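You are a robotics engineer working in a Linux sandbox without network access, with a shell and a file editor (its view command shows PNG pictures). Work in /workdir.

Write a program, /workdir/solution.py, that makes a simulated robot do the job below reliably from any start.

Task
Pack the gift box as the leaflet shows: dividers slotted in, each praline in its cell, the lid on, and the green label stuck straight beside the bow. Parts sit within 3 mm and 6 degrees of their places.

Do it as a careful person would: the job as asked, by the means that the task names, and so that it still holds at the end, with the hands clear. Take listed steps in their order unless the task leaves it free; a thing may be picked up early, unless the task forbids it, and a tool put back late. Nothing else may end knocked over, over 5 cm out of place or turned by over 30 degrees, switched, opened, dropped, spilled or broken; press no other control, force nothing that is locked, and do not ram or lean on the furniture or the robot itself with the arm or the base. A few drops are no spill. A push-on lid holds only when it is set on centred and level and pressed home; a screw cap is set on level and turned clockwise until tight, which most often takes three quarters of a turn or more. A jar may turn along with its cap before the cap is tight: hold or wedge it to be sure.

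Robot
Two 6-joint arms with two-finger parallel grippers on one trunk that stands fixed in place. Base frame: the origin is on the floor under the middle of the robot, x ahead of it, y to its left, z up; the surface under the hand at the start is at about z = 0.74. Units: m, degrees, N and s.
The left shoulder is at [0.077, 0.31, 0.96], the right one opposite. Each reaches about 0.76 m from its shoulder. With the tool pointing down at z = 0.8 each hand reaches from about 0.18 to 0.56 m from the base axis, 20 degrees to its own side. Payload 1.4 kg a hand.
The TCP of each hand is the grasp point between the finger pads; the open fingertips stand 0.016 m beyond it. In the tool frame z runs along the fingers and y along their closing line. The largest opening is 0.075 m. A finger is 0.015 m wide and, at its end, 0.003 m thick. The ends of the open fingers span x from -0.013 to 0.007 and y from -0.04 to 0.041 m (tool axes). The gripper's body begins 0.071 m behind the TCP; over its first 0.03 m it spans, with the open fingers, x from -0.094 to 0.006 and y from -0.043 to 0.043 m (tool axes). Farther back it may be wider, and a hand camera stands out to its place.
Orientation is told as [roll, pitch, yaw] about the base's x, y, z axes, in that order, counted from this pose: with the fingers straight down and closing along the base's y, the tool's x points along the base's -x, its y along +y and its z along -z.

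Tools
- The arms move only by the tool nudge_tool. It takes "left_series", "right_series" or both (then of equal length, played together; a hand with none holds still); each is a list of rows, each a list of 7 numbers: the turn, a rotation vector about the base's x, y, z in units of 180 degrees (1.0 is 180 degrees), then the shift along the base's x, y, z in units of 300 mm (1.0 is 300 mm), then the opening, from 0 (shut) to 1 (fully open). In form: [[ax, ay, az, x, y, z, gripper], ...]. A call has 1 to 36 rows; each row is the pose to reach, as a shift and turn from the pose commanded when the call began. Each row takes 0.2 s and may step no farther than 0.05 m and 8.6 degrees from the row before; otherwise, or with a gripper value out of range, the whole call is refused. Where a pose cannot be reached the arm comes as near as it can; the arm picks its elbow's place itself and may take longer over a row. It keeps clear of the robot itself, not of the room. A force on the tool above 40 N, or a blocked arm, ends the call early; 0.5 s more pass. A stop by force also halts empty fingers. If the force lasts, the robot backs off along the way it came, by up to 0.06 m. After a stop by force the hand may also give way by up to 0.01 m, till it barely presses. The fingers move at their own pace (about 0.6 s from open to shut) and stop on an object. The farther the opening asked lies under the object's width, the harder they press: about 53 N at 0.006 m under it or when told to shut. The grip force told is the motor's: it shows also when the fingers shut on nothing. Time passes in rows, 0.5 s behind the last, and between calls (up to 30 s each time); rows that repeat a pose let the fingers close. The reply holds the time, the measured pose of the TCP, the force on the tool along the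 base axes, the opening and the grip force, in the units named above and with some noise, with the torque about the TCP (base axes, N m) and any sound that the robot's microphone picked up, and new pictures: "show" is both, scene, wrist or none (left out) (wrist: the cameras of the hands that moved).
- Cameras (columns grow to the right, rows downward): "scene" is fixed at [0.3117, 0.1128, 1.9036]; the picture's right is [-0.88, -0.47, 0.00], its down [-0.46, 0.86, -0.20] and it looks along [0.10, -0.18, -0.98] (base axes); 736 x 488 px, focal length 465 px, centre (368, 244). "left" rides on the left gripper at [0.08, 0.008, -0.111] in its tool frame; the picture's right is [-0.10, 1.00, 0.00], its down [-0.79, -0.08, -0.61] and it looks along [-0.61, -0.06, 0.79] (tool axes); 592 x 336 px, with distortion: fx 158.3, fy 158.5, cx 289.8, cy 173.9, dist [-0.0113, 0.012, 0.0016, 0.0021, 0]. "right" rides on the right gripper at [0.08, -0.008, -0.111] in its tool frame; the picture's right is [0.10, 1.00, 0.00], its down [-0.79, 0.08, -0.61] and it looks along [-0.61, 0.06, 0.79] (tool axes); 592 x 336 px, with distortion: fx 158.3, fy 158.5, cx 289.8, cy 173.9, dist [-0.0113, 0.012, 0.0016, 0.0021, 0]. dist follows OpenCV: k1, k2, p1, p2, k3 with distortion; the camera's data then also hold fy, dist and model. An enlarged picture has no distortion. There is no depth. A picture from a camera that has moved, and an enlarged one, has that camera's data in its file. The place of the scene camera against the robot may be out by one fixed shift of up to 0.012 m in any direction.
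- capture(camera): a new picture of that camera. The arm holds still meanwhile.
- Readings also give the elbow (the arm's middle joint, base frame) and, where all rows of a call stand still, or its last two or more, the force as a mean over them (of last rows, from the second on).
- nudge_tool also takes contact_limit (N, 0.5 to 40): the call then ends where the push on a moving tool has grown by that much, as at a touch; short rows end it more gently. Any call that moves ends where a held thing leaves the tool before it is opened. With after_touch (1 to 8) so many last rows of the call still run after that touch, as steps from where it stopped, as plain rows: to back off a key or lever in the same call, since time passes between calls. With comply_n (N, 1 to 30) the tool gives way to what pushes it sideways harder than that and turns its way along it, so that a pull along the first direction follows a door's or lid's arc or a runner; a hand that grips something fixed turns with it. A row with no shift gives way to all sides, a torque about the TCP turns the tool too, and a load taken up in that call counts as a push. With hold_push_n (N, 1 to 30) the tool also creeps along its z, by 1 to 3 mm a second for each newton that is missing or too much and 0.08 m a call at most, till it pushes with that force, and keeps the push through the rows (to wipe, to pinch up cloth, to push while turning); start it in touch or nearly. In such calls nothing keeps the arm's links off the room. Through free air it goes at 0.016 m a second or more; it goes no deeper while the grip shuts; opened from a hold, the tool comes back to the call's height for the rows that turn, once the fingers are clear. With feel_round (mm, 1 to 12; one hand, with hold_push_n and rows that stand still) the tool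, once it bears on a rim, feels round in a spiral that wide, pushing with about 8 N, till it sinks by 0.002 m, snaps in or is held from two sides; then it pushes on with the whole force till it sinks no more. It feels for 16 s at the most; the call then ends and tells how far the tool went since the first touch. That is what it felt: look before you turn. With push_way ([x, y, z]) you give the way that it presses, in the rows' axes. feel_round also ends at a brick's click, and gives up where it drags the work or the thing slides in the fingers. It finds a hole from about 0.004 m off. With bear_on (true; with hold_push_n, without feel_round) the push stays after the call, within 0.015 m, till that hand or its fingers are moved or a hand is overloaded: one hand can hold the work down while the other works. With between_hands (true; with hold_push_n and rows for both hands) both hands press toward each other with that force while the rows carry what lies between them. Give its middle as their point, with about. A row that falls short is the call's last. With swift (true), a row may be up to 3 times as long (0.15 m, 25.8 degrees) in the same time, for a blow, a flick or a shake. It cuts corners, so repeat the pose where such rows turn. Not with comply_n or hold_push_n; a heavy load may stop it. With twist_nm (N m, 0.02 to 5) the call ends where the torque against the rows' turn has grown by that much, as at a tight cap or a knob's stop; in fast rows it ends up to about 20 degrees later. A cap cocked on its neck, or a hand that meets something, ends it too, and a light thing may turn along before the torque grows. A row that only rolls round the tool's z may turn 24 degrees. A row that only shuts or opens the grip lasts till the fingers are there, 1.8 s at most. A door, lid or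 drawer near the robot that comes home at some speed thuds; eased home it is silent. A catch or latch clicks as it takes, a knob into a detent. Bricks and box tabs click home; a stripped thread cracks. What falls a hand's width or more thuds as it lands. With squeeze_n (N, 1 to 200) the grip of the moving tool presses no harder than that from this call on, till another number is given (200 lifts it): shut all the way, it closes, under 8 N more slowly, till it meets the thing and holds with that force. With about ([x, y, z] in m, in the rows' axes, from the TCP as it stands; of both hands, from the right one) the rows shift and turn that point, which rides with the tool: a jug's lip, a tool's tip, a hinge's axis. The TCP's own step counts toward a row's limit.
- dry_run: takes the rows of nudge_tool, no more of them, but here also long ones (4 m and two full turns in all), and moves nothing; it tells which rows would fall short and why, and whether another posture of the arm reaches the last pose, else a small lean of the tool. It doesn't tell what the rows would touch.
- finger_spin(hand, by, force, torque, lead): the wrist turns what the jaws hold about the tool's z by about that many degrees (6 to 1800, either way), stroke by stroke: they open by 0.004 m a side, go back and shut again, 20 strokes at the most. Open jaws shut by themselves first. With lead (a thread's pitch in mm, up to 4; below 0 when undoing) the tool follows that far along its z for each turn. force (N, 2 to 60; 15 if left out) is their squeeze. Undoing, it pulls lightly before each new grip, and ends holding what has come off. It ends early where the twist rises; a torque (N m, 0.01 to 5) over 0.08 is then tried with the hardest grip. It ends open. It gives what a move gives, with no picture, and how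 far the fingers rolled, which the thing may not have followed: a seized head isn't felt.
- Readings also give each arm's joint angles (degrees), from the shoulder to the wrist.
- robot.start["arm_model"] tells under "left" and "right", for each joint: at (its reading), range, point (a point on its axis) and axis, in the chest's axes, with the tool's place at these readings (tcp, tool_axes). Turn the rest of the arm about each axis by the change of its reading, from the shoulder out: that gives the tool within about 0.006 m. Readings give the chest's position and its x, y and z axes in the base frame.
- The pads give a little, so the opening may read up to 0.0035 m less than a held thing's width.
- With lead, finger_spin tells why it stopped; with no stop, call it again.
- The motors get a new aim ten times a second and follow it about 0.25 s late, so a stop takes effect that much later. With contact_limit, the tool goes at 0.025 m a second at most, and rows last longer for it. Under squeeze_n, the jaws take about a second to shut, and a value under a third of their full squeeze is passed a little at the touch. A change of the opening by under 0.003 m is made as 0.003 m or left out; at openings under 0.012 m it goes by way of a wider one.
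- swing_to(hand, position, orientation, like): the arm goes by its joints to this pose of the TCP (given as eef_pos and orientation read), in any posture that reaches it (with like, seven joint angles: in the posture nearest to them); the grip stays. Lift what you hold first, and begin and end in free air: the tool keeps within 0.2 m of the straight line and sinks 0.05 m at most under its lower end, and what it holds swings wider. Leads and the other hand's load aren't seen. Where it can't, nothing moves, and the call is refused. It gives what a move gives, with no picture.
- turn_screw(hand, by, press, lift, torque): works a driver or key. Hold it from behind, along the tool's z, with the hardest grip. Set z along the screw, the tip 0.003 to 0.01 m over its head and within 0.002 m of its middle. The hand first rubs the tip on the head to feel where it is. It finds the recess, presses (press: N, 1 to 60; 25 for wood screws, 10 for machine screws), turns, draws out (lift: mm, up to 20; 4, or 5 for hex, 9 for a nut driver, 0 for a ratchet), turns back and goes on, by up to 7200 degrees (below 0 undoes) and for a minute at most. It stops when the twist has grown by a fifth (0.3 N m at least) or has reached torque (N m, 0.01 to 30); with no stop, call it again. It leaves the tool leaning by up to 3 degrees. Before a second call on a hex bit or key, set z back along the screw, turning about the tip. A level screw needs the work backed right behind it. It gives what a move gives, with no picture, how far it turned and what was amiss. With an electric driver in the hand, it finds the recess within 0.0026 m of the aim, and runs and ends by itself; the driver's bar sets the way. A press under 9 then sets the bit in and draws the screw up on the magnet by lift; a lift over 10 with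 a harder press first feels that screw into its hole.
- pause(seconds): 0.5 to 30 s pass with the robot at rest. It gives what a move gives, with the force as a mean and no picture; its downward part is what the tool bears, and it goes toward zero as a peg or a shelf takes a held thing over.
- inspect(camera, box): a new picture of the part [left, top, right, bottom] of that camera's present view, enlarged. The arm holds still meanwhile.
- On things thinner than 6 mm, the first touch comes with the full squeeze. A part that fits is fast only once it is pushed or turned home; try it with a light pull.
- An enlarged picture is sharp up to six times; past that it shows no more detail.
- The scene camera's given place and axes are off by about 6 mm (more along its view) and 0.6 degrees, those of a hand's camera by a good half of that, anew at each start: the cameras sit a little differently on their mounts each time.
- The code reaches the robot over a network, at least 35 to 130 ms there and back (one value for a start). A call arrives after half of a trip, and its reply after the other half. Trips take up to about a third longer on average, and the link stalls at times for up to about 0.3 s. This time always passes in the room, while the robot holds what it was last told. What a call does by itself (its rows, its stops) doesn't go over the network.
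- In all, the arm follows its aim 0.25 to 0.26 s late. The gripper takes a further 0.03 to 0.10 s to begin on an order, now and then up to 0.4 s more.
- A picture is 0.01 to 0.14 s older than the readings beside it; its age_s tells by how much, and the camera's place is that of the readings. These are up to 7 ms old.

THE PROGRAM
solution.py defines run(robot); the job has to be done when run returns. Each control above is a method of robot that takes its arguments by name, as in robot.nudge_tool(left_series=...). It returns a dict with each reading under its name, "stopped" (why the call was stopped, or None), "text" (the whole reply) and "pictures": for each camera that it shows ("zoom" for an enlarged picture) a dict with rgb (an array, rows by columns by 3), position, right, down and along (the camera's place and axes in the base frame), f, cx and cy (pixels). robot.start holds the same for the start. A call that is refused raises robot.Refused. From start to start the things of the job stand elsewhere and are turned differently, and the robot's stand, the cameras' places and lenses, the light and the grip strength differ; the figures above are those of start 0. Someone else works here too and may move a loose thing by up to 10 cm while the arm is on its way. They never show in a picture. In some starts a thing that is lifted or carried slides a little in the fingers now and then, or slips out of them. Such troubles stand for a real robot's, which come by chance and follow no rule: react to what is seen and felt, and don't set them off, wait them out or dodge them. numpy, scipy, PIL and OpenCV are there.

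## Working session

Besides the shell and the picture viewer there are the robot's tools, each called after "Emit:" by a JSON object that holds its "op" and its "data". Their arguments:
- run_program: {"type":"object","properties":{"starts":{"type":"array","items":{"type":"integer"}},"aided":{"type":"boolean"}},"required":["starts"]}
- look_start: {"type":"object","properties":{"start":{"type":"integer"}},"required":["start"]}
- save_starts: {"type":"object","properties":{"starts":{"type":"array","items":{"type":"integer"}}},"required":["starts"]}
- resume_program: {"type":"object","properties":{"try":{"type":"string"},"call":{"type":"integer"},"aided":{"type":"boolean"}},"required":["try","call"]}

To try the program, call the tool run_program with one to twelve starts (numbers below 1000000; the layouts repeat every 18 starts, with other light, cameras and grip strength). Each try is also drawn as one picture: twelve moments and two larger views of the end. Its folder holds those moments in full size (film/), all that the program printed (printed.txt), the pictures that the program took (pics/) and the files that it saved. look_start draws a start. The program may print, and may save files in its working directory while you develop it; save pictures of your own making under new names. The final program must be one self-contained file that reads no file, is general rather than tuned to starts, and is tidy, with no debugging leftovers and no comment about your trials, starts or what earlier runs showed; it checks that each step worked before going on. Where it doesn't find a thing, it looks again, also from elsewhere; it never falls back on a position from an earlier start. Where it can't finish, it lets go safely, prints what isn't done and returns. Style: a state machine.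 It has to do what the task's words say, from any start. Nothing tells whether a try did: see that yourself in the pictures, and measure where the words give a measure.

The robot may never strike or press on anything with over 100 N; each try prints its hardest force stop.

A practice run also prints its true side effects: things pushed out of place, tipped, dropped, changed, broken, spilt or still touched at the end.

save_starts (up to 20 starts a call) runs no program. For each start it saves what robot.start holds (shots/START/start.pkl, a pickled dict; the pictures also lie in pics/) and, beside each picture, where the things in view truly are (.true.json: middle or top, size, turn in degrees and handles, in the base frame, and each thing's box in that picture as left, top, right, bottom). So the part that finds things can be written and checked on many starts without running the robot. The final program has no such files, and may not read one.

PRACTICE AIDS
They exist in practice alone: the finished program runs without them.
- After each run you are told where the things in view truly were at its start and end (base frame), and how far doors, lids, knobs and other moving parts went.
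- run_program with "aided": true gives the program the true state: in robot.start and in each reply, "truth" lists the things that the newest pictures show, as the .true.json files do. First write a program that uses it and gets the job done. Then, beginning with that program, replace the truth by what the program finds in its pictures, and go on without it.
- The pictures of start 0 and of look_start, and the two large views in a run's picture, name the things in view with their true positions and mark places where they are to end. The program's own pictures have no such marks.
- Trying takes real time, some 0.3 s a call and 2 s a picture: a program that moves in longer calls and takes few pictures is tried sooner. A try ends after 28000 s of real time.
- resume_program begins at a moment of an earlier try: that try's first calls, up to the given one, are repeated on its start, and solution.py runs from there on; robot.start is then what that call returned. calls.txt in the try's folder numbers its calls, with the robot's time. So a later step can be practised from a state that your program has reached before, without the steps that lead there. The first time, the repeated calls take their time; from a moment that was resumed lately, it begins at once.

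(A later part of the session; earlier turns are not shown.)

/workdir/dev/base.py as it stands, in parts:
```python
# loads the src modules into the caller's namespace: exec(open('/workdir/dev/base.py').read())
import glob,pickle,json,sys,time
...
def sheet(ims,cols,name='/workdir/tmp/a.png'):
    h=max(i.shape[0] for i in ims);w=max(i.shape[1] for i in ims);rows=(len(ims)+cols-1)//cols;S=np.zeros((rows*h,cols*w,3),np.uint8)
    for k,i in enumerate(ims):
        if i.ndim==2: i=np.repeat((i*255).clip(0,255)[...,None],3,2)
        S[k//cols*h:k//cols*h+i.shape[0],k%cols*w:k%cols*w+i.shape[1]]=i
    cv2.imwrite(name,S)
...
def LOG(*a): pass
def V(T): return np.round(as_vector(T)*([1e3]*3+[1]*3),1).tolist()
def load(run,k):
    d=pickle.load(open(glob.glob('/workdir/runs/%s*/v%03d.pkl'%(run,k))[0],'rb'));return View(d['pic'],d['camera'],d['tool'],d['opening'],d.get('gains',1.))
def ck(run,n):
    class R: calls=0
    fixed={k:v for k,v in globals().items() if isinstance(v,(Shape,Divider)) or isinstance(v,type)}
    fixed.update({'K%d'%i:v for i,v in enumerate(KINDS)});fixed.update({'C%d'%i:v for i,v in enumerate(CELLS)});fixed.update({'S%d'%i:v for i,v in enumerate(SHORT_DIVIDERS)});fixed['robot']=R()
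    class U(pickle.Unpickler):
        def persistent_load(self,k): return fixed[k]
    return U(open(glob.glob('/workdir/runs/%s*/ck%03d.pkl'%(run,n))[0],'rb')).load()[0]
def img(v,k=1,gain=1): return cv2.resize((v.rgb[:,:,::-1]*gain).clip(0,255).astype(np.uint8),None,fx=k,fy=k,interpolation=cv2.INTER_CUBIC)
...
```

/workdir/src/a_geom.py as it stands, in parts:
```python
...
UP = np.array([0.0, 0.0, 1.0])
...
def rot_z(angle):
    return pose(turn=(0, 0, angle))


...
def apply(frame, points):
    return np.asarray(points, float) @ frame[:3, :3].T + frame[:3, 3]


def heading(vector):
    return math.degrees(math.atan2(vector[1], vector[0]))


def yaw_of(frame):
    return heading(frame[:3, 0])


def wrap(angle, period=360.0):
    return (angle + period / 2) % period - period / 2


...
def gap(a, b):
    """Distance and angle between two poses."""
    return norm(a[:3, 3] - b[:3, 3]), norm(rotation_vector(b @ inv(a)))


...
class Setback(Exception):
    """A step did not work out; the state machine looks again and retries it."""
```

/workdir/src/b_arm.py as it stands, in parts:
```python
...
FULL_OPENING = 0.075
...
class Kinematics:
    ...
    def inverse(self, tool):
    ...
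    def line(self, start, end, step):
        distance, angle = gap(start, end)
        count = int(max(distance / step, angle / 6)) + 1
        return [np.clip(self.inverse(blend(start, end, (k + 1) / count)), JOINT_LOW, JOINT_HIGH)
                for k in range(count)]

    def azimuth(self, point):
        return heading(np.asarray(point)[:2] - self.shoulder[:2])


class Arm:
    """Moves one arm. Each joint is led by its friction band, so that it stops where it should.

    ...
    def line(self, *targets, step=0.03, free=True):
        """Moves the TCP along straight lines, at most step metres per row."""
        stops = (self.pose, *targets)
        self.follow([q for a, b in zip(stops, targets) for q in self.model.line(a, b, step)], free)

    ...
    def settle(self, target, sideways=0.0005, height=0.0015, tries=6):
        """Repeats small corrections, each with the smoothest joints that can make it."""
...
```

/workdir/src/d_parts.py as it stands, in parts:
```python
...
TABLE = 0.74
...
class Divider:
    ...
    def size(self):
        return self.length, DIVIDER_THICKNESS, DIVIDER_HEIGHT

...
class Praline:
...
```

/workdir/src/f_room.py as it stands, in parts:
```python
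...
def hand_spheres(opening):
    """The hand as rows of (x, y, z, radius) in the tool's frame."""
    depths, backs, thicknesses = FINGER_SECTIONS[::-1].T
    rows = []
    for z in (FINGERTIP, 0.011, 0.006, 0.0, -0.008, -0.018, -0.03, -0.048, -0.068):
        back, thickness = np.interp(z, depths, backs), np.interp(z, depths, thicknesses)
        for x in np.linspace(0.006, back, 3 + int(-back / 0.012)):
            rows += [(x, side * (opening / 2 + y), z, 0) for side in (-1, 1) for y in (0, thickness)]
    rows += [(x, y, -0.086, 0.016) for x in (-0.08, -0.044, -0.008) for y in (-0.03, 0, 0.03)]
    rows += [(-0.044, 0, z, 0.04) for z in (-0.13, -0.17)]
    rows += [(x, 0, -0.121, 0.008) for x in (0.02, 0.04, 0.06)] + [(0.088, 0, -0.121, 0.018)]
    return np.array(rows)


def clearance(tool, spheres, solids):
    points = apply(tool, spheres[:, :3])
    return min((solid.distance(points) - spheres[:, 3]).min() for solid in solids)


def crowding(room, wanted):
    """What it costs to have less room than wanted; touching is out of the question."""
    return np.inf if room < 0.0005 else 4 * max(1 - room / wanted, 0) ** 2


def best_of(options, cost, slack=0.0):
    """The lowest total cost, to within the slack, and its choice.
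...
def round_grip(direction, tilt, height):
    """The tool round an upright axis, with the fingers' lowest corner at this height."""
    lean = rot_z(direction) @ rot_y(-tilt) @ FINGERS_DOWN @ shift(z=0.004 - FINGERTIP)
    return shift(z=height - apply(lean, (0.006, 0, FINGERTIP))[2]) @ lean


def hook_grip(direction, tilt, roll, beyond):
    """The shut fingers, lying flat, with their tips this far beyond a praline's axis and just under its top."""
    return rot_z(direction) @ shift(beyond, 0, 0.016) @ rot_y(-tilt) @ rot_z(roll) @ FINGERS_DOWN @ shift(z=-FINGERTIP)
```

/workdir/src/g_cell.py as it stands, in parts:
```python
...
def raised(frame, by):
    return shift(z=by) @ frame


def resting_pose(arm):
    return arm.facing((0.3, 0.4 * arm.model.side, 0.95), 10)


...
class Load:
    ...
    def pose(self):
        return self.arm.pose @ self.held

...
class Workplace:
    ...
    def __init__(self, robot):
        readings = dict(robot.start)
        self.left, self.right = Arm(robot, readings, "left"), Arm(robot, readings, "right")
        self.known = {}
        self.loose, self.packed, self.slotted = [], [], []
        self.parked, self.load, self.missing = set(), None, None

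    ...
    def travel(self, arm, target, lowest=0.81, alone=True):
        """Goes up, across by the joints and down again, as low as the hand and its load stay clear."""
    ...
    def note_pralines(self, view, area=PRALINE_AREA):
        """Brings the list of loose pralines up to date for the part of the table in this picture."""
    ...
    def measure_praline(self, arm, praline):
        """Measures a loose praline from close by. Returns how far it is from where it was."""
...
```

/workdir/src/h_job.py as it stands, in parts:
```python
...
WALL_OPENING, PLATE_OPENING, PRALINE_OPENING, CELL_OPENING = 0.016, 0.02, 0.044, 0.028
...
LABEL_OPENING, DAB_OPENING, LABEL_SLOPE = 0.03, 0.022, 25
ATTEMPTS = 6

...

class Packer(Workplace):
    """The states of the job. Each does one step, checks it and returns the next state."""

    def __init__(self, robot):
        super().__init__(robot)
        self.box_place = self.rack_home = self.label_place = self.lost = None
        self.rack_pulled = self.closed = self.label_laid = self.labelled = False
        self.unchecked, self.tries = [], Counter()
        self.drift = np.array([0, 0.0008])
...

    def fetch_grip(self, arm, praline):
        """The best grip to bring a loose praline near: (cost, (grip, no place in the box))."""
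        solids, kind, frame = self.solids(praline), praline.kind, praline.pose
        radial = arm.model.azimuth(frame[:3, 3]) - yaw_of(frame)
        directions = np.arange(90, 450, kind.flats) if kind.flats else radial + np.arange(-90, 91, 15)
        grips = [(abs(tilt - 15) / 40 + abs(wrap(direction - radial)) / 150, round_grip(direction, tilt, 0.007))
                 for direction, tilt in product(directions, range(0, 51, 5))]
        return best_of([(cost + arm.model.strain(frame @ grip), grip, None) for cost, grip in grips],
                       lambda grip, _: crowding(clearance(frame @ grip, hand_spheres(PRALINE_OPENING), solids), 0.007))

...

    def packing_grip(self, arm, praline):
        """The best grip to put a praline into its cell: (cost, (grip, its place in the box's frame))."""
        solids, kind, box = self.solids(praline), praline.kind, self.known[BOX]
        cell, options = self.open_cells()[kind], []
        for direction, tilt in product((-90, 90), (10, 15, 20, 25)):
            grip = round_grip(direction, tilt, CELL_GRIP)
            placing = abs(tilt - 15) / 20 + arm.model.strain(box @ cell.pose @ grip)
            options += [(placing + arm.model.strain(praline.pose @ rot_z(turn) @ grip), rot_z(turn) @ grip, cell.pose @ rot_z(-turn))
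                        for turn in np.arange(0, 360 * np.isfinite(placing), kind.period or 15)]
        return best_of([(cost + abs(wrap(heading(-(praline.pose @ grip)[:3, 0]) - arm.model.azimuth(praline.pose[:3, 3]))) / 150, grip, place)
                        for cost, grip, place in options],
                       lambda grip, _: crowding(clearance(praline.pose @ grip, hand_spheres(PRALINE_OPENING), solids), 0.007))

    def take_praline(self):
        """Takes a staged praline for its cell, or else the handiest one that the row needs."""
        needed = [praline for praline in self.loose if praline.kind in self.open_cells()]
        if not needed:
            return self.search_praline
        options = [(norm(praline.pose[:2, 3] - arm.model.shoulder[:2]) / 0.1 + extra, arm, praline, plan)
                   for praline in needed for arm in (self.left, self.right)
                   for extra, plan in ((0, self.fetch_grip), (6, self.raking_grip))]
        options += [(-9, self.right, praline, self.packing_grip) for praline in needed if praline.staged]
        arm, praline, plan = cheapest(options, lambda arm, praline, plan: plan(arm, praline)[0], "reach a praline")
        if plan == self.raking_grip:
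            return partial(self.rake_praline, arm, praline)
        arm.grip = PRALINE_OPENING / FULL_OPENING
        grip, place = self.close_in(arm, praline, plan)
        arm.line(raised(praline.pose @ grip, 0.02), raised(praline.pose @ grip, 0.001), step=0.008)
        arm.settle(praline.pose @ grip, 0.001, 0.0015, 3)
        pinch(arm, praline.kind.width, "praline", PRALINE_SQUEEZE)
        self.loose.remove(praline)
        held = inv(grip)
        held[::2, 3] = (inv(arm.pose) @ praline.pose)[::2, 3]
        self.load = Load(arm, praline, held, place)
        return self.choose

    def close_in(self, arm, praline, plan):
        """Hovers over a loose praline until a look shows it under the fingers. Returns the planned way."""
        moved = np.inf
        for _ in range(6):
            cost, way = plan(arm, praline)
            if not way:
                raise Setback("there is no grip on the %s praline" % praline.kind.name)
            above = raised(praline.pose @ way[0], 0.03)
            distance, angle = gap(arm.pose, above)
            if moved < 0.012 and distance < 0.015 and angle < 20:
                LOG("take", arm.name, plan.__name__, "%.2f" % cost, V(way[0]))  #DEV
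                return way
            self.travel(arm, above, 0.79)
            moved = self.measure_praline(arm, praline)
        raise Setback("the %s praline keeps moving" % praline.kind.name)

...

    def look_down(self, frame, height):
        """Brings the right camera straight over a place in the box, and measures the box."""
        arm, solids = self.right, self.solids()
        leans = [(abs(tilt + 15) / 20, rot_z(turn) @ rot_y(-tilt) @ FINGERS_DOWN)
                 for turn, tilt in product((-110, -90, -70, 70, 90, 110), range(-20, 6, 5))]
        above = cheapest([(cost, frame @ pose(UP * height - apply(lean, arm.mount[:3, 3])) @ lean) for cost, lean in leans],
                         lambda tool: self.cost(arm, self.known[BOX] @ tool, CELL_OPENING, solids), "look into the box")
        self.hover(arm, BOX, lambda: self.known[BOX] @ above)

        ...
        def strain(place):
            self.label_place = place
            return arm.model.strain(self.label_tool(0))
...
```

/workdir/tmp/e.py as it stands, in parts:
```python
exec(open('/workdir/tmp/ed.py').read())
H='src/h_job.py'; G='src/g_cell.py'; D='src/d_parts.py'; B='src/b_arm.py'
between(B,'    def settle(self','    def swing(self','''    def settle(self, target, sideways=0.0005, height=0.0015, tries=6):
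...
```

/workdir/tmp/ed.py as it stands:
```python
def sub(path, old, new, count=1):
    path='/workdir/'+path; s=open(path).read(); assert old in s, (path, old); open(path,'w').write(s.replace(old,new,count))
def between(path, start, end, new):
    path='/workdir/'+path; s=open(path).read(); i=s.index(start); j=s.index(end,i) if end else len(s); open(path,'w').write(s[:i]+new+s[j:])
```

View /workdir/tmp/a.png

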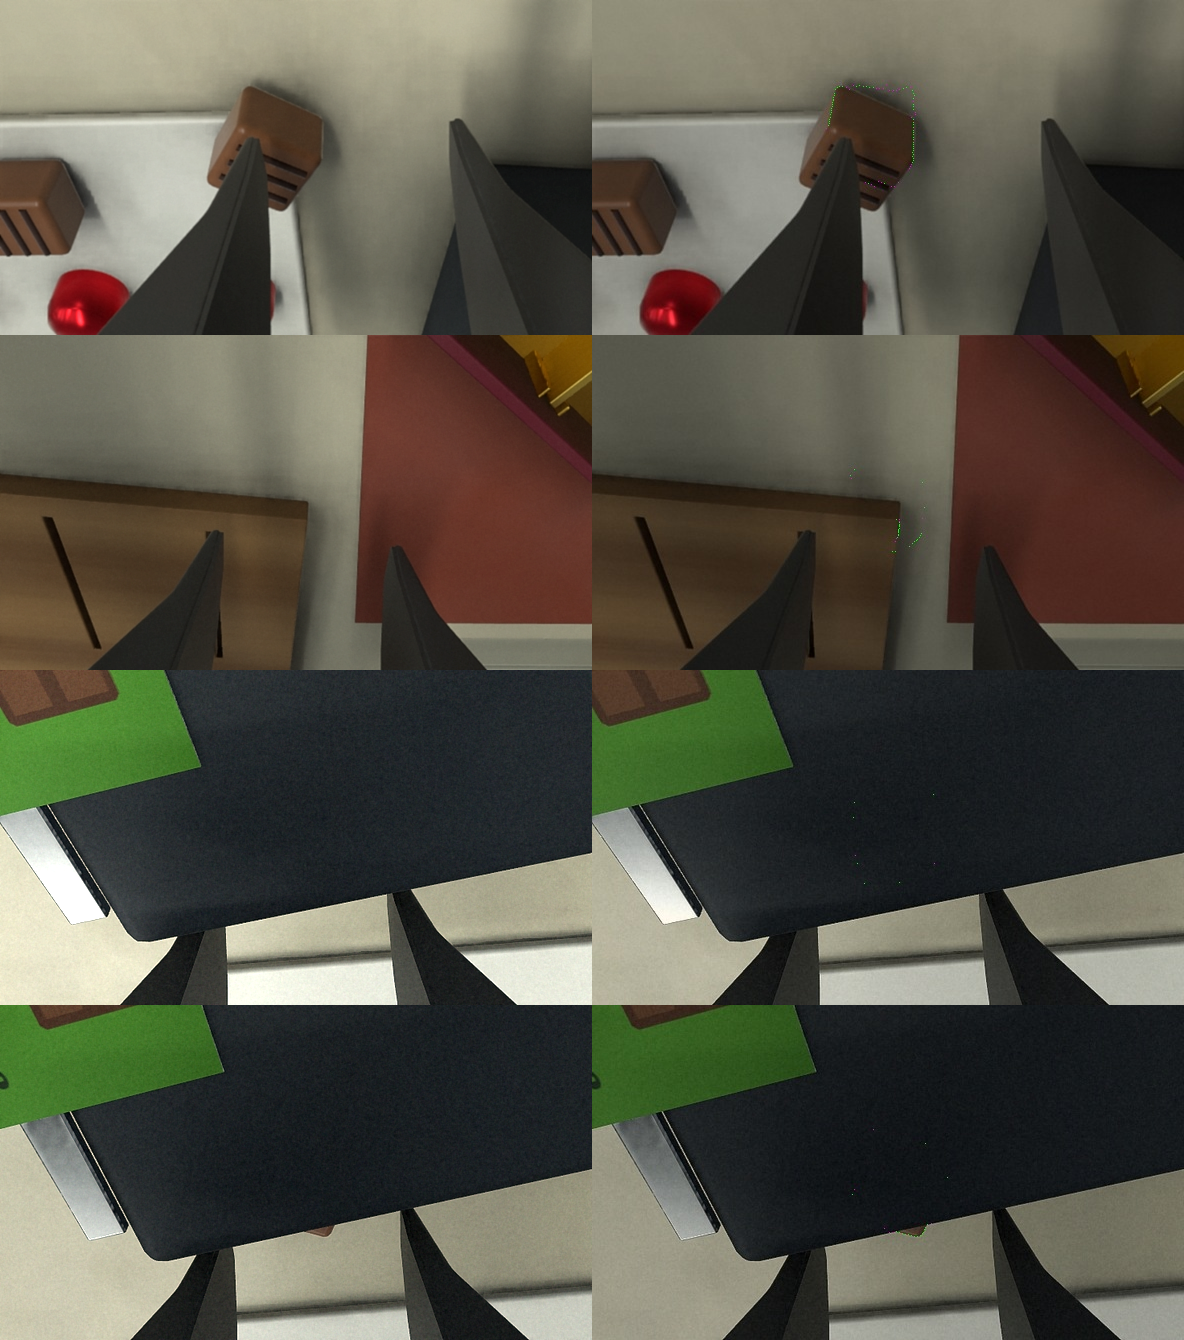

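```bash
cd /workdir && grep -v "settle\|STATE\|measure" runs/032_start76/log.txt | awk -F'[][]' '$2>=521 && $2<=545 || $2>=588 && $2<=655' | sed "s/, 0\.0\|, -0\.0//g" | cut -c1-160; grep -v "settle\|STATE\|measure" runs/032_start47/log.txt | awk -F'[][]' '$2>=581 && $2<=606' | sed "s/, 0\.0\|, -0\.0//g" | cut -c1-160
cat > tmp/v1.py <<'EOF'
exec(open('/workdir/dev/base.py').read())
ims=[]
for run,ks in (('032_start76',range(588,648)),):
  for k in ks:
    try:
        v=load(run,k); im=img(v,.66,1.2); cv2.putText(im,str(k),(5,20),0,.7,(0,0,255),2); ims.append(im)
    except Exception as e: pass
sheet(ims,4)
EOF
python3 tmp/v1.py
```

```text
[521] check pink fluted 1.00 [-0.6, -1.3] ('TRUE', [-0.7, -0.7], 0, -16)
[524] praline green pistachio 1 0.96 [712.5, 140.6, 733.5, 0.5, 40.6]
[524] SETBACK there is no grip on the green pistachio praline
[528] praline green pistachio 1 0.96 [711.3, 137.2, 733.9, 0.5, -0.4, 42.2]
[528] take left raking_grip 0.20 [2.1, -4.6, 25.4, 123.7, 26.7, 13.6]
[531] raked [4.3, 20.3, -0.7, -3.8, 0.8, 0.6] [0.3, 0.2, 0.7]
[533] praline green pistachio 1 0.81 [689.1, 146.6, 734.0, 0.2, -0.3, 103.0]
[535] praline green pistachio 1 0.46 [701.1, 148.5, 729.5, 0.6, -0.9, 132.0]
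[537] SETBACK the green pistachio praline is not where it was
[541] praline green pistachio 1 0.83 [688.9, 146.2, 733.5, 0.4, -0.2, 41.3]
[543] praline green pistachio 1 0.73 [687.1, 147.8, 734.6, 0.9, -0.3, 43.0]
[543] take left fetch_grip 3.45 [-8.0, 4.6, 21.9, 33.9, 126.4, -15.8]
[590] praline white nut 1 0.80 [785.7, 176.2, 734.1, 0.6, 0.3]
[592] praline white nut 1 0.79 [785.6, 174.6, 733.5, 1.1, 0.6]
[592] take left raking_grip 0.86 [2.7, -1.5, 21.7, 99.0, 58.0, 39.9]
[596] raked [-29.1, 9.3, 9.7, -1.5, -6.2, 1.4] [7.2, -4.3, -2.5]
[598] praline white nut 0 0.00 [726.0, 184.2, 733.5]
[600] SETBACK the white nut praline is not where it was
[605] praline white nut 1 0.73 [773.9, 177.4, 734.4, 0.6, 0.3]
[608] praline white nut 1 0.83 [773.1, 175.3, 734.1, -0.7, 1.2]
[608] take left raking_grip 0.42 [3.0, 0.6, 21.7, -90.4, 75.0, -51.6]
[612] raked [18.3, -6.0, -5.0, 0.8, 2.9, 0.7] [0.9, -1.9, -0.2]
[614] praline white nut 1 0.75 [771.7, 180.9, 733.5, -0.1, 0.9]
[614] SETBACK the white nut praline does not come nearer
[619] praline white nut 1 0.71 [770.7, 178.8, 733.6, -0.8, 0.8]
[622] praline white nut 1 0.70 [770.9, 176.4, 734.0, 0.9]
[625] praline white nut 1 0.86 [769.0, 175.0, 734.6, -0.4, 1.2]
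[625] take left raking_grip 0.35 [3.0, 0.6, 21.7, -90.4, 75.1, -51.6]
[627] raked [16.2, -6.1, -4.1, 0.9, 2.8, 0.3] [0.8, -1.9, -1.0]
[629] praline white nut 1 0.71 [742.2, 178.1, 734.5, -0.1, 0.6]
[631] praline white nut 1 0.81 [741.6, 177.2, 734.8, -0.4, 1.0]
[631] take left raking_grip 0.20 [3.0, 0.6, 21.7, -90.3, 75.3, -51.7]
[633] raked [21.9, -8.6, -5.2, 1.1, 4.2, -0.4] [6.3, -3.1, -2.5]
[635] praline white nut 1 0.77 [732.7, 180.8, 734.2, 0.7]
[635] SETBACK the white nut praline does not come nearer
[640] praline white nut 1 0.50 [732.2, 177.5, 734.5, 0.6, 0.2]
[642] SETBACK the white nut praline is not where it was
[646] praline white nut 1 0.61 [733.8, 177.8, 734.0, 0.8, 0.6]
[648] praline white nut 0 0.57 [733.8, 176.5, 734.3, 0.4, 0.6]
[648] take left fetch_grip 3.93 [-9.1, 1.6, 21.9, 11.1, 129.6, -5.2]
[651] pinch 0.0258
[651] stage [310.0, 30.0, 740.0, -35.9]
[583] praline green pistachio 1 0.56 [637.9, 27.7, 741.7, -0.1, 0.4, 21.2]
[585] praline green pistachio 1 0.57 [651.8, 20.7, 732.7, 0.1, 51.4]
[585] SETBACK there is no grip on the green pistachio praline
[589] praline green pistachio 1 0.72 [638.5, 25.2, 739.8, 0.9, -0.8, 81.9]
[591] praline green pistachio 1 0.77 [637.4, 24.5, 740.8, 0.7, -0.6, 80.8]
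[591] take left raking_grip 0.20 [-3.0, -4.1, 25.4, -46.1, -139.9, 71.3]
[596] raked [-6.7, -14.6, -0.2, 2.5, -1.1, 2.9] [-1.7, -0.3, 2.9]
[598] praline green pistachio 1 0.92 [598.8, 31.9, 741.2, 0.3, 75.0]
[600] praline green pistachio 1 0.85 [599.4, 35.6, 741.5, 0.6, 0.4, 74.0]
[600] take left fetch_grip 0.49 [0.0, 6.0, 23.9, 110.4, 110.4, -29.6]
[605] pinch 0.0236
[605] stage [310.0, 30.0, 740.0, 42.1]
```

View /workdir/tmp/a.png

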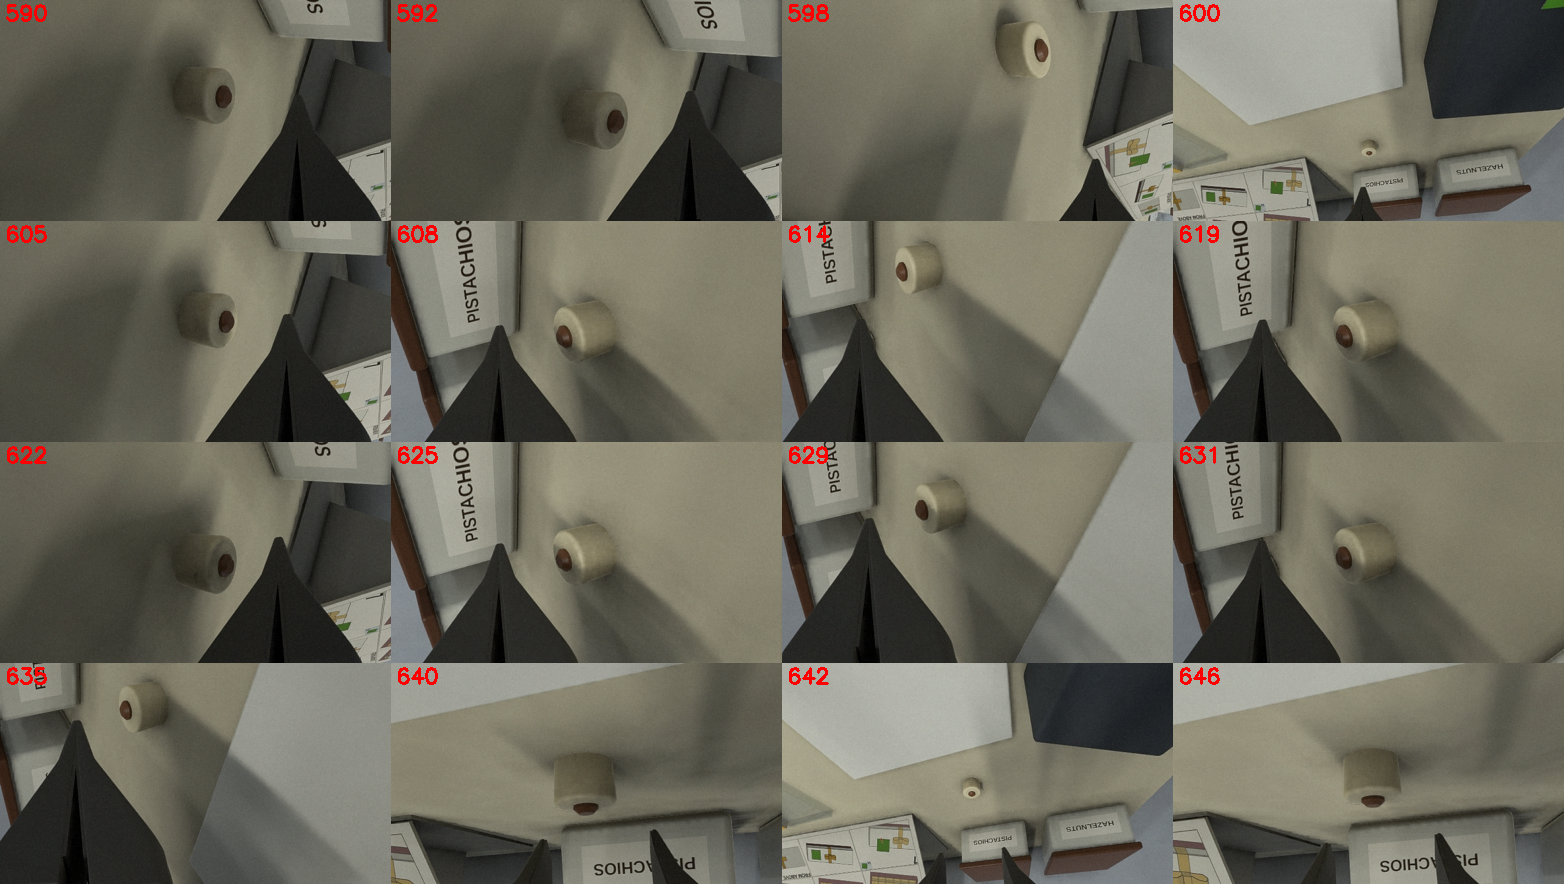

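```bash
cd /workdir && grep -v "STATE\|measure" runs/032_start76/log.txt | awk -F'[][]' '$2>=528 && $2<=532 || $2>=592 && $2<=597 || $2>=608 && $2<=613 || $2>=625 && $2<=634' | sed "s/, 0\.0\|, -0\.0//g" | cut -c1-200; sed -n '592,598p' runs/032_start76/calls.txt | cut -c1-300; ls runs/032_start76 | grep -v "^t[0-9]\|^v[0-9]\|^ck\|^truth"; ls runs/032_start76/film
```

```text
[528] praline green pistachio 1 0.96 [711.3, 137.2, 733.9, 0.5, -0.4, 42.2]
[528] take left raking_grip 0.20 [2.1, -4.6, 25.4, 123.7, 26.7, 13.6]
[528]   settle [ 2.02 -2.87 -8.04] [-0.22 -0.93 -1.88]
[529]   settle [ 0.62 -1.16 -1.47] [-0.12 -0.26 -0.41]
[530]   settle [ 0.02 -0.45 -2.46] [-0.18  0.09 -0.13]
[531] raked [4.3, 20.3, -0.7, -3.8, 0.8, 0.6] [0.3, 0.2, 0.7]
[592] praline white nut 1 0.79 [785.6, 174.6, 733.5, 1.1, 0.6]
[592] take left raking_grip 0.86 [2.7, -1.5, 21.7, 99.0, 58.0, 39.9]
[592]   settle [-13.09   2.12 -12.8 ] [ 0.09  0.32 -0.06]
[593]   settle [ 2.77  1.15 14.4 ] [-0.36 -0.82  0.3 ]
[594]   settle [ 2.64 -0.35 11.08] [-0.08 -0.74  0.09]
[596] raked [-29.1, 9.3, 9.7, -1.5, -6.2, 1.4] [7.2, -4.3, -2.5]
[608] praline white nut 1 0.83 [773.1, 175.3, 734.1, -0.7, 1.2]
[608] take left raking_grip 0.42 [3.0, 0.6, 21.7, -90.4, 75.0, -51.6]
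[608]   settle [-12.24   3.42  -6.96] [-0.09 -0.15 -0.3 ]
[609]   settle [ 1.52 -0.33  7.42] [-0.01 -0.64 -0.18]
[610]   settle [1.24 0.67 5.05] [-0.36 -1.02  0.14]
[612] raked [18.3, -6.0, -5.0, 0.8, 2.9, 0.7] [0.9, -1.9, -0.2]
[625] praline white nut 1 0.86 [769.0, 175.0, 734.6, -0.4, 1.2]
[625] take left raking_grip 0.35 [3.0, 0.6, 21.7, -90.4, 75.1, -51.6]
[625]   settle [  1.04   4.25 -13.04] [-0.14 -0.46 -0.16]
[626]   settle [0.65 0.64 0.06] [ 0.02 -0.24 -0.07]
[627] raked [16.2, -6.1, -4.1, 0.9, 2.8, 0.3] [0.8, -1.9, -1.0]
[629] praline white nut 1 0.71 [742.2, 178.1, 734.5, -0.1, 0.6]
[631] praline white nut 1 0.81 [741.6, 177.2, 734.8, -0.4, 1.0]
[631] take left raking_grip 0.20 [3.0, 0.6, 21.7, -90.3, 75.3, -51.7]
[631]   settle [ -1.81   1.36 -20.69] [ 0.28  1.33 -0.15]
[632]   settle [1.4  0.68 1.74] [-0.19 -0.17  0.23]
[633] raked [21.9, -8.6, -5.2, 1.1, 4.2, -0.4] [6.3, -3.1, -2.5]
592 1340.9 s inspect
593 1343.3 s nudge_tool
594 1344.9 s nudge_tool
595 1346.5 s nudge_tool
596 1352.1 s nudge_tool
597 1354.1 s nudge_tool
598 1354.1 s inspect
calls.txt
film
film.png
log.txt
pics
printed.txt
s765.png
solution.py
00_0s.png
01_49s.png
02_120s.png
03_192s.png
04_279s.png
05_439s.png
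06_606s.png
07_930s.png
08_1097s.png
09_1283s.png
10_1582s.png
11_1727s.png
```

```bash
cd /workdir && cat > tmp/v1.py <<'EOF'
exec(open('/workdir/dev/base.py').read())
for n in (597,600,614,635):
    try:
        j=ck('032_start76',n); a=j.left
        print(n,a.joints,V(a.pose),a.readings['left_joint angles'], V(inv(a.command)@a.reading), a.lead)
    except Exception as e: print(n,e)
ims=[cv2.imread('/workdir/shots/%d/pics/000_scene.png'%k) for k in (2,4)]
print(ims[0].shape)
sheet([cv2.resize(i[120:420,30:480],None,fx=1.7,fy=1.7,interpolation=cv2.INTER_CUBIC) for i in ims],2)
EOF
python3 tmp/v1.py
```

```text
597 list index out of range
600 [ 9.36 45.58 65.54 32.94 89.98 -0.07] [609.7, 202.6, 900.6, 11.9, 143.6, -3.8] [9.0, 44.6, 0.0, 65.1, 34.1, 87.7, 2.1] [3.5, -0.5, 1.5, 0.1, 0.4, 0.2] {1: array([0.27, 1.62, 0.6 , 1.14, 0.63, 0.64]), -1: array([-0.27, -1.66, -1.32, -1.14, -0.47, -0.4 ])}
614 [ 11.31  66.97  84.48 -40.19 107.03  97.04] [705.4, 171.0, 801.2, -88.3, 77.5, -54.6] [10.9, 66.0, 0.0, 83.9, -38.9, 104.7, 99.2] [2.0, 4.2, -1.5, -0.7, 0.5, 0.3] {1: array([0.32, 1.59, 0.74, 1.01, 0.6 , 0.57]), -1: array([-0.35, -1.98, -1.42, -1.16, -0.62, -0.54])}
635 [ 11.99  65.78  89.95 -45.02 106.03  98.32] [688.2, 163.7, 797.3, -88.5, 77.7, -57.1] [11.6, 64.8, 0.0, 89.4, -43.7, 103.7, 100.5] [2.9, 3.0, -1.6, -0.4, 0.6, -0.1] {1: array([0.32, 1.72, 0.65, 1.05, 0.42, 0.47]), -1: array([-0.49, -1.86, -1.42, -0.78, -0.58, -0.5 ])}
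(488, 736, 3)
```

View /workdir/tmp/a.png

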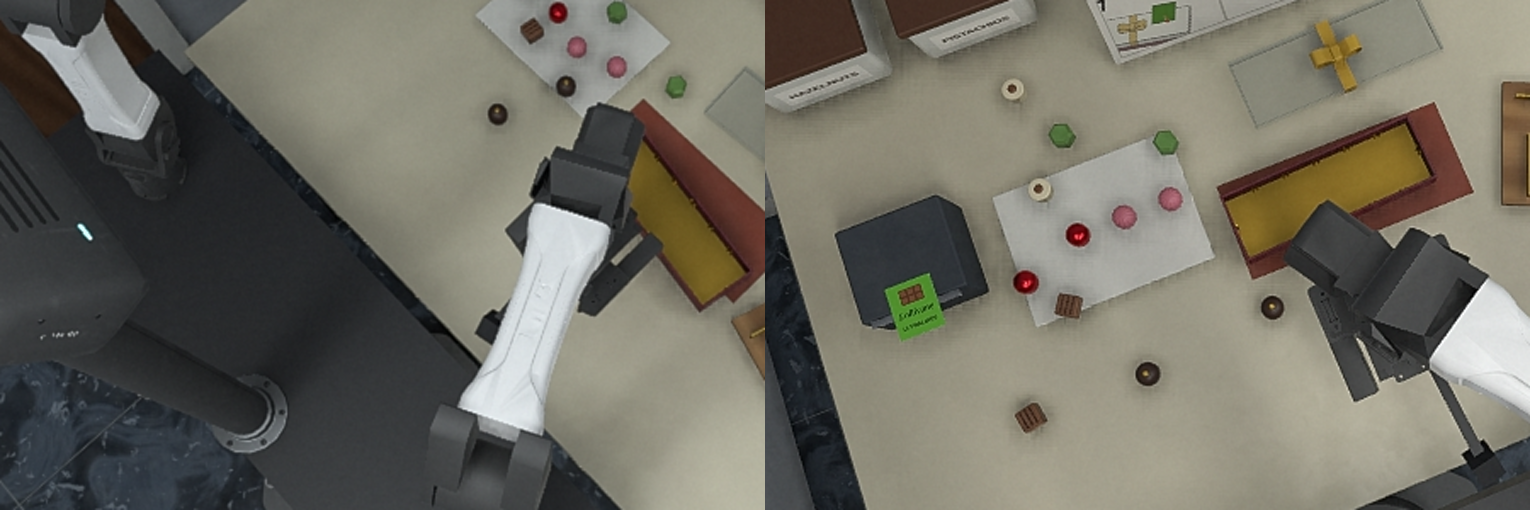

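```bash
cd /workdir && cat > tmp/v1.py <<'EOF'
exec(open('/workdir/dev/base.py').read())
ims=[]
for run,ks in (('032_start47',(583,585,589)),('032_start76',(535,640,646)),('032_start56',(410,421,425))):
  for k in ks:
    f=sorted(glob.glob('/workdir/runs/%s/t%03d_*'%(run,k)))
    im=cv2.imread(f[-1]); im=cv2.resize(im,None,fx=.85,fy=.85); cv2.putText(im,str(k),(5,20),0,.7,(0,0,255),2); ims.append(im)
sheet(ims,3)
EOF
python3 tmp/v1.py; grep -h "\] praline" runs/03[012]_start*/log.txt | awk '{s=$6; k=$3; n[k]++; if (s<0.5) a[k]++; else if (s<0.65) b[k]++} END {for (k in n) print k, n[k], a[k], b[k]}'
```

```text
square 30 6 1
dark 53  
red 21 1 
white 46 7 4
pink 25 1 8
green 31 1 2
```

View /workdir/tmp/a.png

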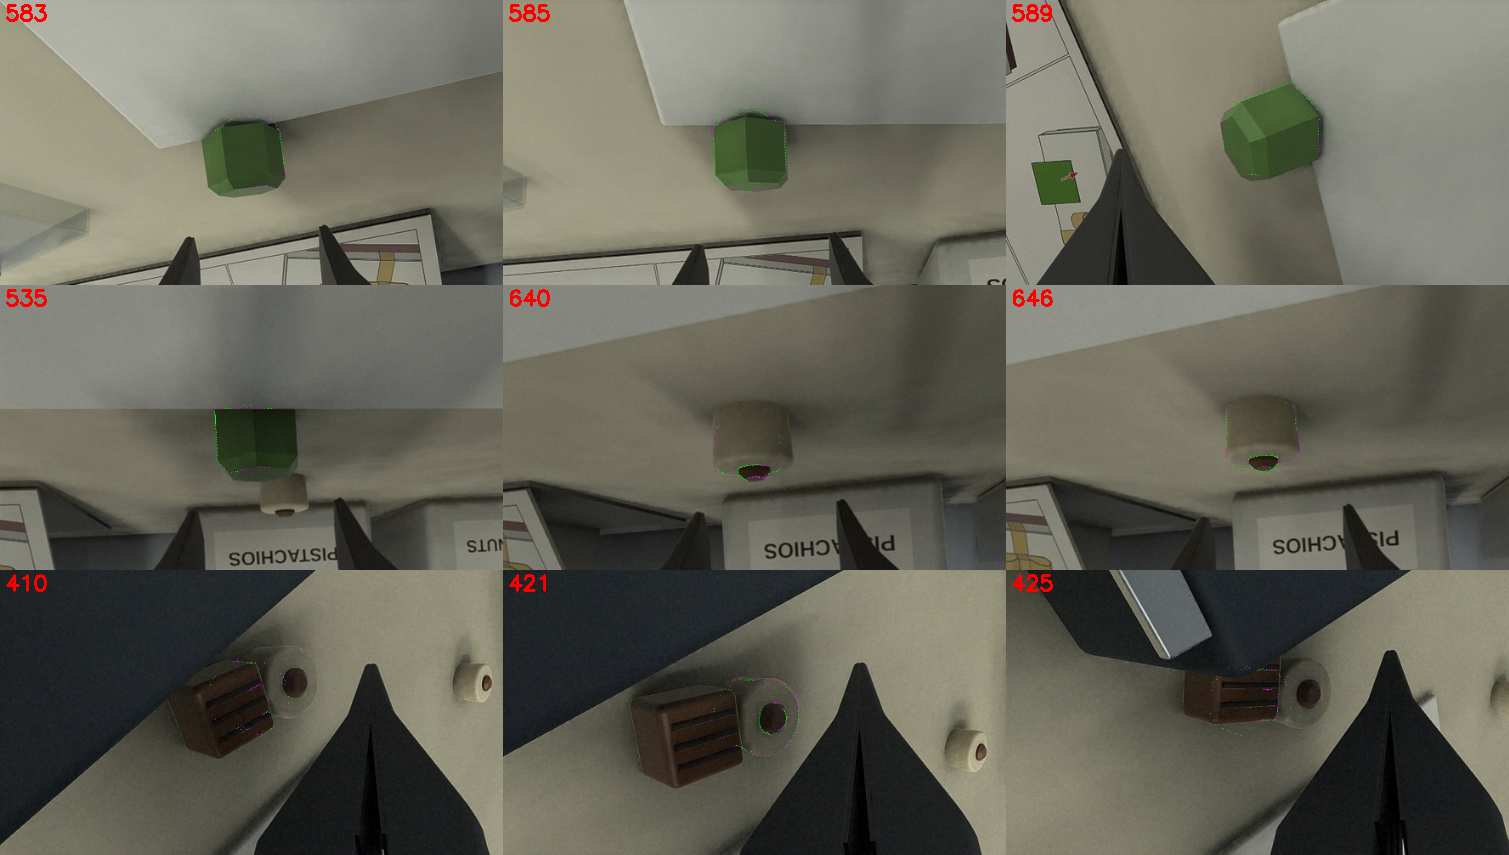

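```bash
cd /workdir
cat > tmp/e1.py <<'EOF'
exec(open('tmp/ed.py').read())
p='src/h_job.py'
between(p,'    def fetch_grip(','    def packing_grip(','''    def access(self, arm, praline, grip, opening, solids):
        """What it costs to get at a loose praline with this grip, and to see it on the way."""
        frame, above = grounded(praline.pose), lookout(arm, praline, grip)
        sight = np.linspace(frame[:3, 3] + UP * 0.02, (above @ arm.mount)[:3, 3], 8)[2:]
        hidden = min(solid.distance(sight).min() for solid in solids) < 0.013
        failures = sum(distance < 0.04 and angle < 25 for distance, angle in (gap(above, tool) for tool in self.blind))
        return crowding(clearance(frame @ grip, hand_spheres(opening), solids), 0.007) + 3 * hidden + 2 * failures

    def fetch_grip(self, arm, praline):
        """The best grip to bring a loose praline near: (cost, (grip, no place in the box))."""
        solids, kind, frame = self.solids(praline), praline.kind, praline.pose
        radial = arm.model.azimuth(frame[:3, 3]) - yaw_of(frame)
        directions = np.arange(90, 450, kind.flats) if kind.flats else radial + np.arange(-90, 91, 15)
        grips = [(abs(tilt - 15) / 40 + abs(wrap(direction - radial)) / 150, round_grip(direction, tilt, 0.007))
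                 for direction, tilt in product(directions, range(0, 51, 5))]
        return best_of([(cost + arm.model.strain(frame @ grip), grip, None) for cost, grip in grips],
                       lambda grip, _: self.access(arm, praline, grip, PRALINE_OPENING, solids))

    def raking_grip(self, arm, praline):
        """The best way to lay the shut fingers over a praline's far edge: (cost, (grip, the pull))."""
        solids, frame, pulls = self.solids(praline), grounded(praline.pose), []
        azimuth = arm.model.azimuth(frame[:3, 3])
        for turn, length in product(range(-60, 61, 20), (0.03, 0.045, 0.06)):
            pull = pose(apply(rot_z(azimuth + turn), (-length, 0, 0)))
            track = np.linspace(frame[:3, 3], (pull @ frame)[:3, 3], 4)[1:]
            room = min(solid.distance(track).min() for solid in solids[1:]) - Praline.size[0] / 2
            pulls.append((abs(turn) / 100 + crowding(room, 0.02) + max(arm.model.radius(track[-1]) - EASY_REACH, 0) / 0.03, pull))
        grips = [((0.02 - beyond) / 0.01 + abs(abs(roll) - 90) / 60, hook_grip(azimuth - yaw_of(frame) + turn, tilt, roll, beyond))
                 for turn, tilt, roll, beyond in product(range(-20, 21, 10), range(54, 76, 3), (-105, -90, -75, 75, 90, 105),
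                                                         (0.018, 0.012, 0.005))]
        grips = [(cost + arm.model.strain(frame @ grip), grip) for cost, grip in grips]
        return best_of([(cost + extra, grip, pull) for cost, grip in grips for extra, pull in pulls],
                       lambda grip, pull: self.access(arm, praline, grip, 0.0, solids)
                       + self.cost(arm, pull @ frame @ grip, 0.0, solids), 0.3)

''')
sub(p,'''                       lambda grip, _: crowding(clearance(praline.pose @ grip, hand_spheres(PRALINE_OPENING), solids), 0.007))

    def take_praline''','''                       lambda grip, _: self.access(arm, praline, grip, PRALINE_OPENING, solids))

    def take_praline''')
sub(p,'''norm(praline.pose[:2, 3] - arm.model.shoulder[:2]) / 0.1 + extra''','''arm.model.radius(praline.pose[:3, 3]) / 0.1 + extra''')
sub(p,'''        arm.grip = PRALINE_OPENING / FULL_OPENING
        grip, place = self.close_in(arm, praline, plan)
''','''        grip, place = self.close_in(arm, praline, plan, PRALINE_OPENING)
''')
between(p,'    def close_in(','    def look_down(','''    def close_in(self, arm, praline, plan, opening):
        """Hovers over a loose praline until a look shows it under the fingers. Returns the planned way."""
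        arm.grip, way = opening / FULL_OPENING, None
        for _ in range(6):
            cost, way = (cost, way) if way else plan(arm, praline)
            if not way:
                raise Setback("there is no grip on the %s praline" % praline.kind.name)
            self.travel(arm, lookout(arm, praline, way[0]), 0.79)
            moved = self.measure_praline(arm, praline)
            distance, angle = gap(arm.pose, lookout(arm, praline, way[0]))
            if angle > 12 or self.cost(arm, grounded(praline.pose) @ way[0], opening, self.solids(praline), 0.007) > cost + 0.5:
                way = None
            elif moved < 0.012 and distance < 0.02:
                LOG("take", arm.name, plan.__name__, "%.2f" % cost, V(way[0]))  #DEV
                return way
        raise Setback("the %s praline keeps moving" % praline.kind.name)

    def rake_praline(self, arm, praline):
        """Draws a praline that offers no grip to a better place with the fingertips."""
        grip, pull = self.close_in(arm, praline, self.raking_grip, 0.0)
        target = praline.pose @ grip
        arm.settle(raised(target, 0.015), 0.002, 0.003, 3)
        arm.line(target, pull @ target, step=0.003, free=False)
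        LOG("raked", V(pull), V(inv(pull @ target) @ arm.pose), arm.readings[arm.name + "_ft_force"])  #DEV
        arm.line(raised(arm.pose, 0.035), step=0.008)
        before, praline.pose = praline.pose, pull @ praline.pose
        self.measure_praline(arm, praline)
        if gap(before, praline.pose)[0] < 0.01:
            raise Setback("the %s praline does not come nearer" % praline.kind.name)
        return self.choose

''')
sub(p,'ATTEMPTS = 6','EASY_REACH = 0.66\nATTEMPTS = 10')
sub(p,'''class Packer(Workplace):''','''def lookout(arm, praline, grip):
    """The pose above a grip from which a praline is measured. The camera must not see it too flat."""
    return raised(grounded(praline.pose) @ grip, max(0.03, 0.09 - (grip @ arm.mount)[2, 3]))


class Packer(Workplace):''')
p='src/g_cell.py'
sub(p,'''def resting_pose(''','''def grounded(frame):
    """A measured frame, lifted onto the table if the arm's sag makes it seem to lie lower."""
    return raised(frame, max(TABLE - frame[2, 3], 0))


def resting_pose(''')
sub(p,'''        self.loose, self.packed, self.slotted = [], [], []
''','''        self.loose, self.packed, self.slotted, self.blind = [], [], [], []
''')
sub(p,'''            self.loose.remove(praline)
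            self.note_pralines(''','''            self.loose.remove(praline)
            self.blind.append(arm.pose)
            self.note_pralines(''')
sub('src/b_arm.py','''        return heading(np.asarray(point)[:2] - self.shoulder[:2])
''','''        return heading(np.asarray(point)[:2] - self.shoulder[:2])

    def radius(self, point):
        return norm(np.asarray(point)[:2] - self.shoulder[:2])
''')
sub('src/f_room.py','for z in (-0.13, -0.17)]','for z in (-0.13, -0.17, -0.21)]')
sub('src/h_job.py','''            track = np.linspace(frame[:3, 3], (pull @ frame)[:3, 3], 4)[1:]
            room = min(solid.distance(track).min() for solid in solids[1:]) - Praline.size[0] / 2
            pulls.append((abs(turn) / 100 + crowding(room, 0.02) + max(arm.model.radius(track[-1]) - EASY_REACH, 0) / 0.03, pull))''','''            path = np.linspace(frame[:3, 3], (pull @ frame)[:3, 3], 4)[1:]
            room = min(solid.distance(path).min() for solid in solids[1:]) - Praline.size[0] / 2
            pulls.append((abs(turn) / 100 + crowding(room, 0.02) + max(arm.model.radius(path[-1]) - EASY_REACH, 0) / 0.03, pull))''')
EOF
python3 tmp/e1.py; cat > tmp/v1.py <<'EOF'
exec(open('/workdir/dev/base.py').read())
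for run,n in (('032_start76',587),('032_start76',521),('032_start56',392),('032_start56',517),('032_start41',257),('032_start47',580)):
    j=ck(run,n); j.blind=[]
    print(run,n)
    for p in j.loose:
        t=time.time(); c,w=j.fetch_grip(j.left,p); t1=time.time()
        s=' %s %s r=%.3f fetch %.2f'%(p.kind.name[:5],V(p.pose)[:3],j.left.model.radius(p.pose[:3,3]),c)
        if w: s+=' q'+str(j.left.model.inverse(p.pose@w[0]).round())
        if c>2:
            c2,w2=j.raking_grip(j.left,p); s+=' rake %.2f %.1fs'%(c2,time.time()-t1)
            if w2: s+=' q%s pull %s'%(j.left.model.inverse(p.pose@w2[0]).round(),V(w2[1])[:2])
        print(s)
EOF
python3 tmp/v1.py
```

```text
032_start76 587
 white [773.2, 177.0, 740.0] r=0.730 fetch inf rake 1.04 0.3s q[ 10.  89.  45. -21. 110.  98.] pull [-59.2, 9.7]
032_start76 521
 green [701.2, 146.3, 740.0] r=0.665 fetch 1.05 q[ 10.  73.  52.   6.  75. -13.]
032_start56 392
 green [618.9, -16.0, 740.0] r=0.635 fetch 0.68 q[30. 70. 53. 18. 90. -0.]
 pink  [596.7, 43.2, 740.0] r=0.588 fetch 0.39 q[26. 66. 56. 28. 90. -0.]
 red d [596.6, 158.1, 740.0] r=0.548 fetch 0.17 q[15. 66. 54. 40. 90.  0.]
 squar [627.1, 284.7, 740.0] r=0.561 fetch 1.94 q[ 1. 70. 45. 45. 90.  1.]
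 white [708.8, 279.0, 740.0] r=0.643 fetch 0.75 q[ 2. 68. 60.  7. 90.  0.]
 white [762.0, 198.0, 740.0] r=0.703 fetch inf rake 0.35 0.9s q[ 13.  81.  52. -13.  94. -88.] pull [-44.5, 6.4]
 dark  [510.0, 84.3, 740.0] r=0.492 fetch 0.00 q[26. 56. 72. 37. 90. -0.]
032_start56 517
 green [618.9, -16.0, 740.0] r=0.635 fetch 0.68 q[30. 70. 53. 18. 90. -0.]
 pink  [596.7, 43.2, 740.0] r=0.588 fetch 0.39 q[26. 66. 56. 28. 90. -0.]
 squar [548.6, 299.0, 740.0] r=0.482 fetch 1.33 q[  9.  66.  57.  65. 129. 102.]
 white [762.0, 198.0, 740.0] r=0.703 fetch inf rake 0.20 0.4s q[  6.  80.  61. -26.  97.  93.] pull [-44.5, 6.4]
032_start41 257
 pink  [530.2, 152.1, 740.0] r=0.496 fetch 0.00 q[18. 57. 70. 38. 90.  0.]
 green [612.8, 186.5, 740.0] r=0.568 fetch 0.42 q[ 11.  66.  54.  36.  82. -18.]
 pink  [532.7, 62.4, 740.0] r=0.533 fetch 0.10 q[27. 68. 49. 48. 90.  0.]
 squar [479.4, 215.8, 740.0] r=0.431 fetch 0.08 q[12. 44. 95. 26. 93. 11.]
 red d [527.5, 262.8, 740.0] r=0.472 fetch 0.00 q[ 5. 52. 80. 33. 90.  0.]
 red d [524.0, 206.7, 740.0] r=0.477 fetch 0.00 q[12. 53. 79. 33. 90.  0.]
 squar [460.1, 294.1, 740.0] r=0.403 fetch 0.03 q[  1.  39. 105.  21.  90.   1.]
 white [586.4, 258.7, 740.0] r=0.531 fetch 0.08 q[ 5. 67. 51. 47. 90. -0.]
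 dark  [445.7, 146.5, 740.0] r=0.419 fetch 0.00 q[ 22.  42. 100.  23.  90.  -0.]
 dark  [447.8, 78.0, 740.0] r=0.451 fetch 0.00 q[30. 48. 89. 29. 90. -0.]
 white [467.0, -246.0, 740.0] r=0.685 fetch 4.01 q[ 51.  80.  37.  14.  76. -12.] rake 2.20 15.1s q[ 60.  80.  48.  -1. 103. -80.] pull [-59.6, -7.0]
032_start47 580
 green [639.9, 32.0, 740.0] r=0.630 fetch 0.68 q[24. 68. 56. 16. 86. -4.]
```

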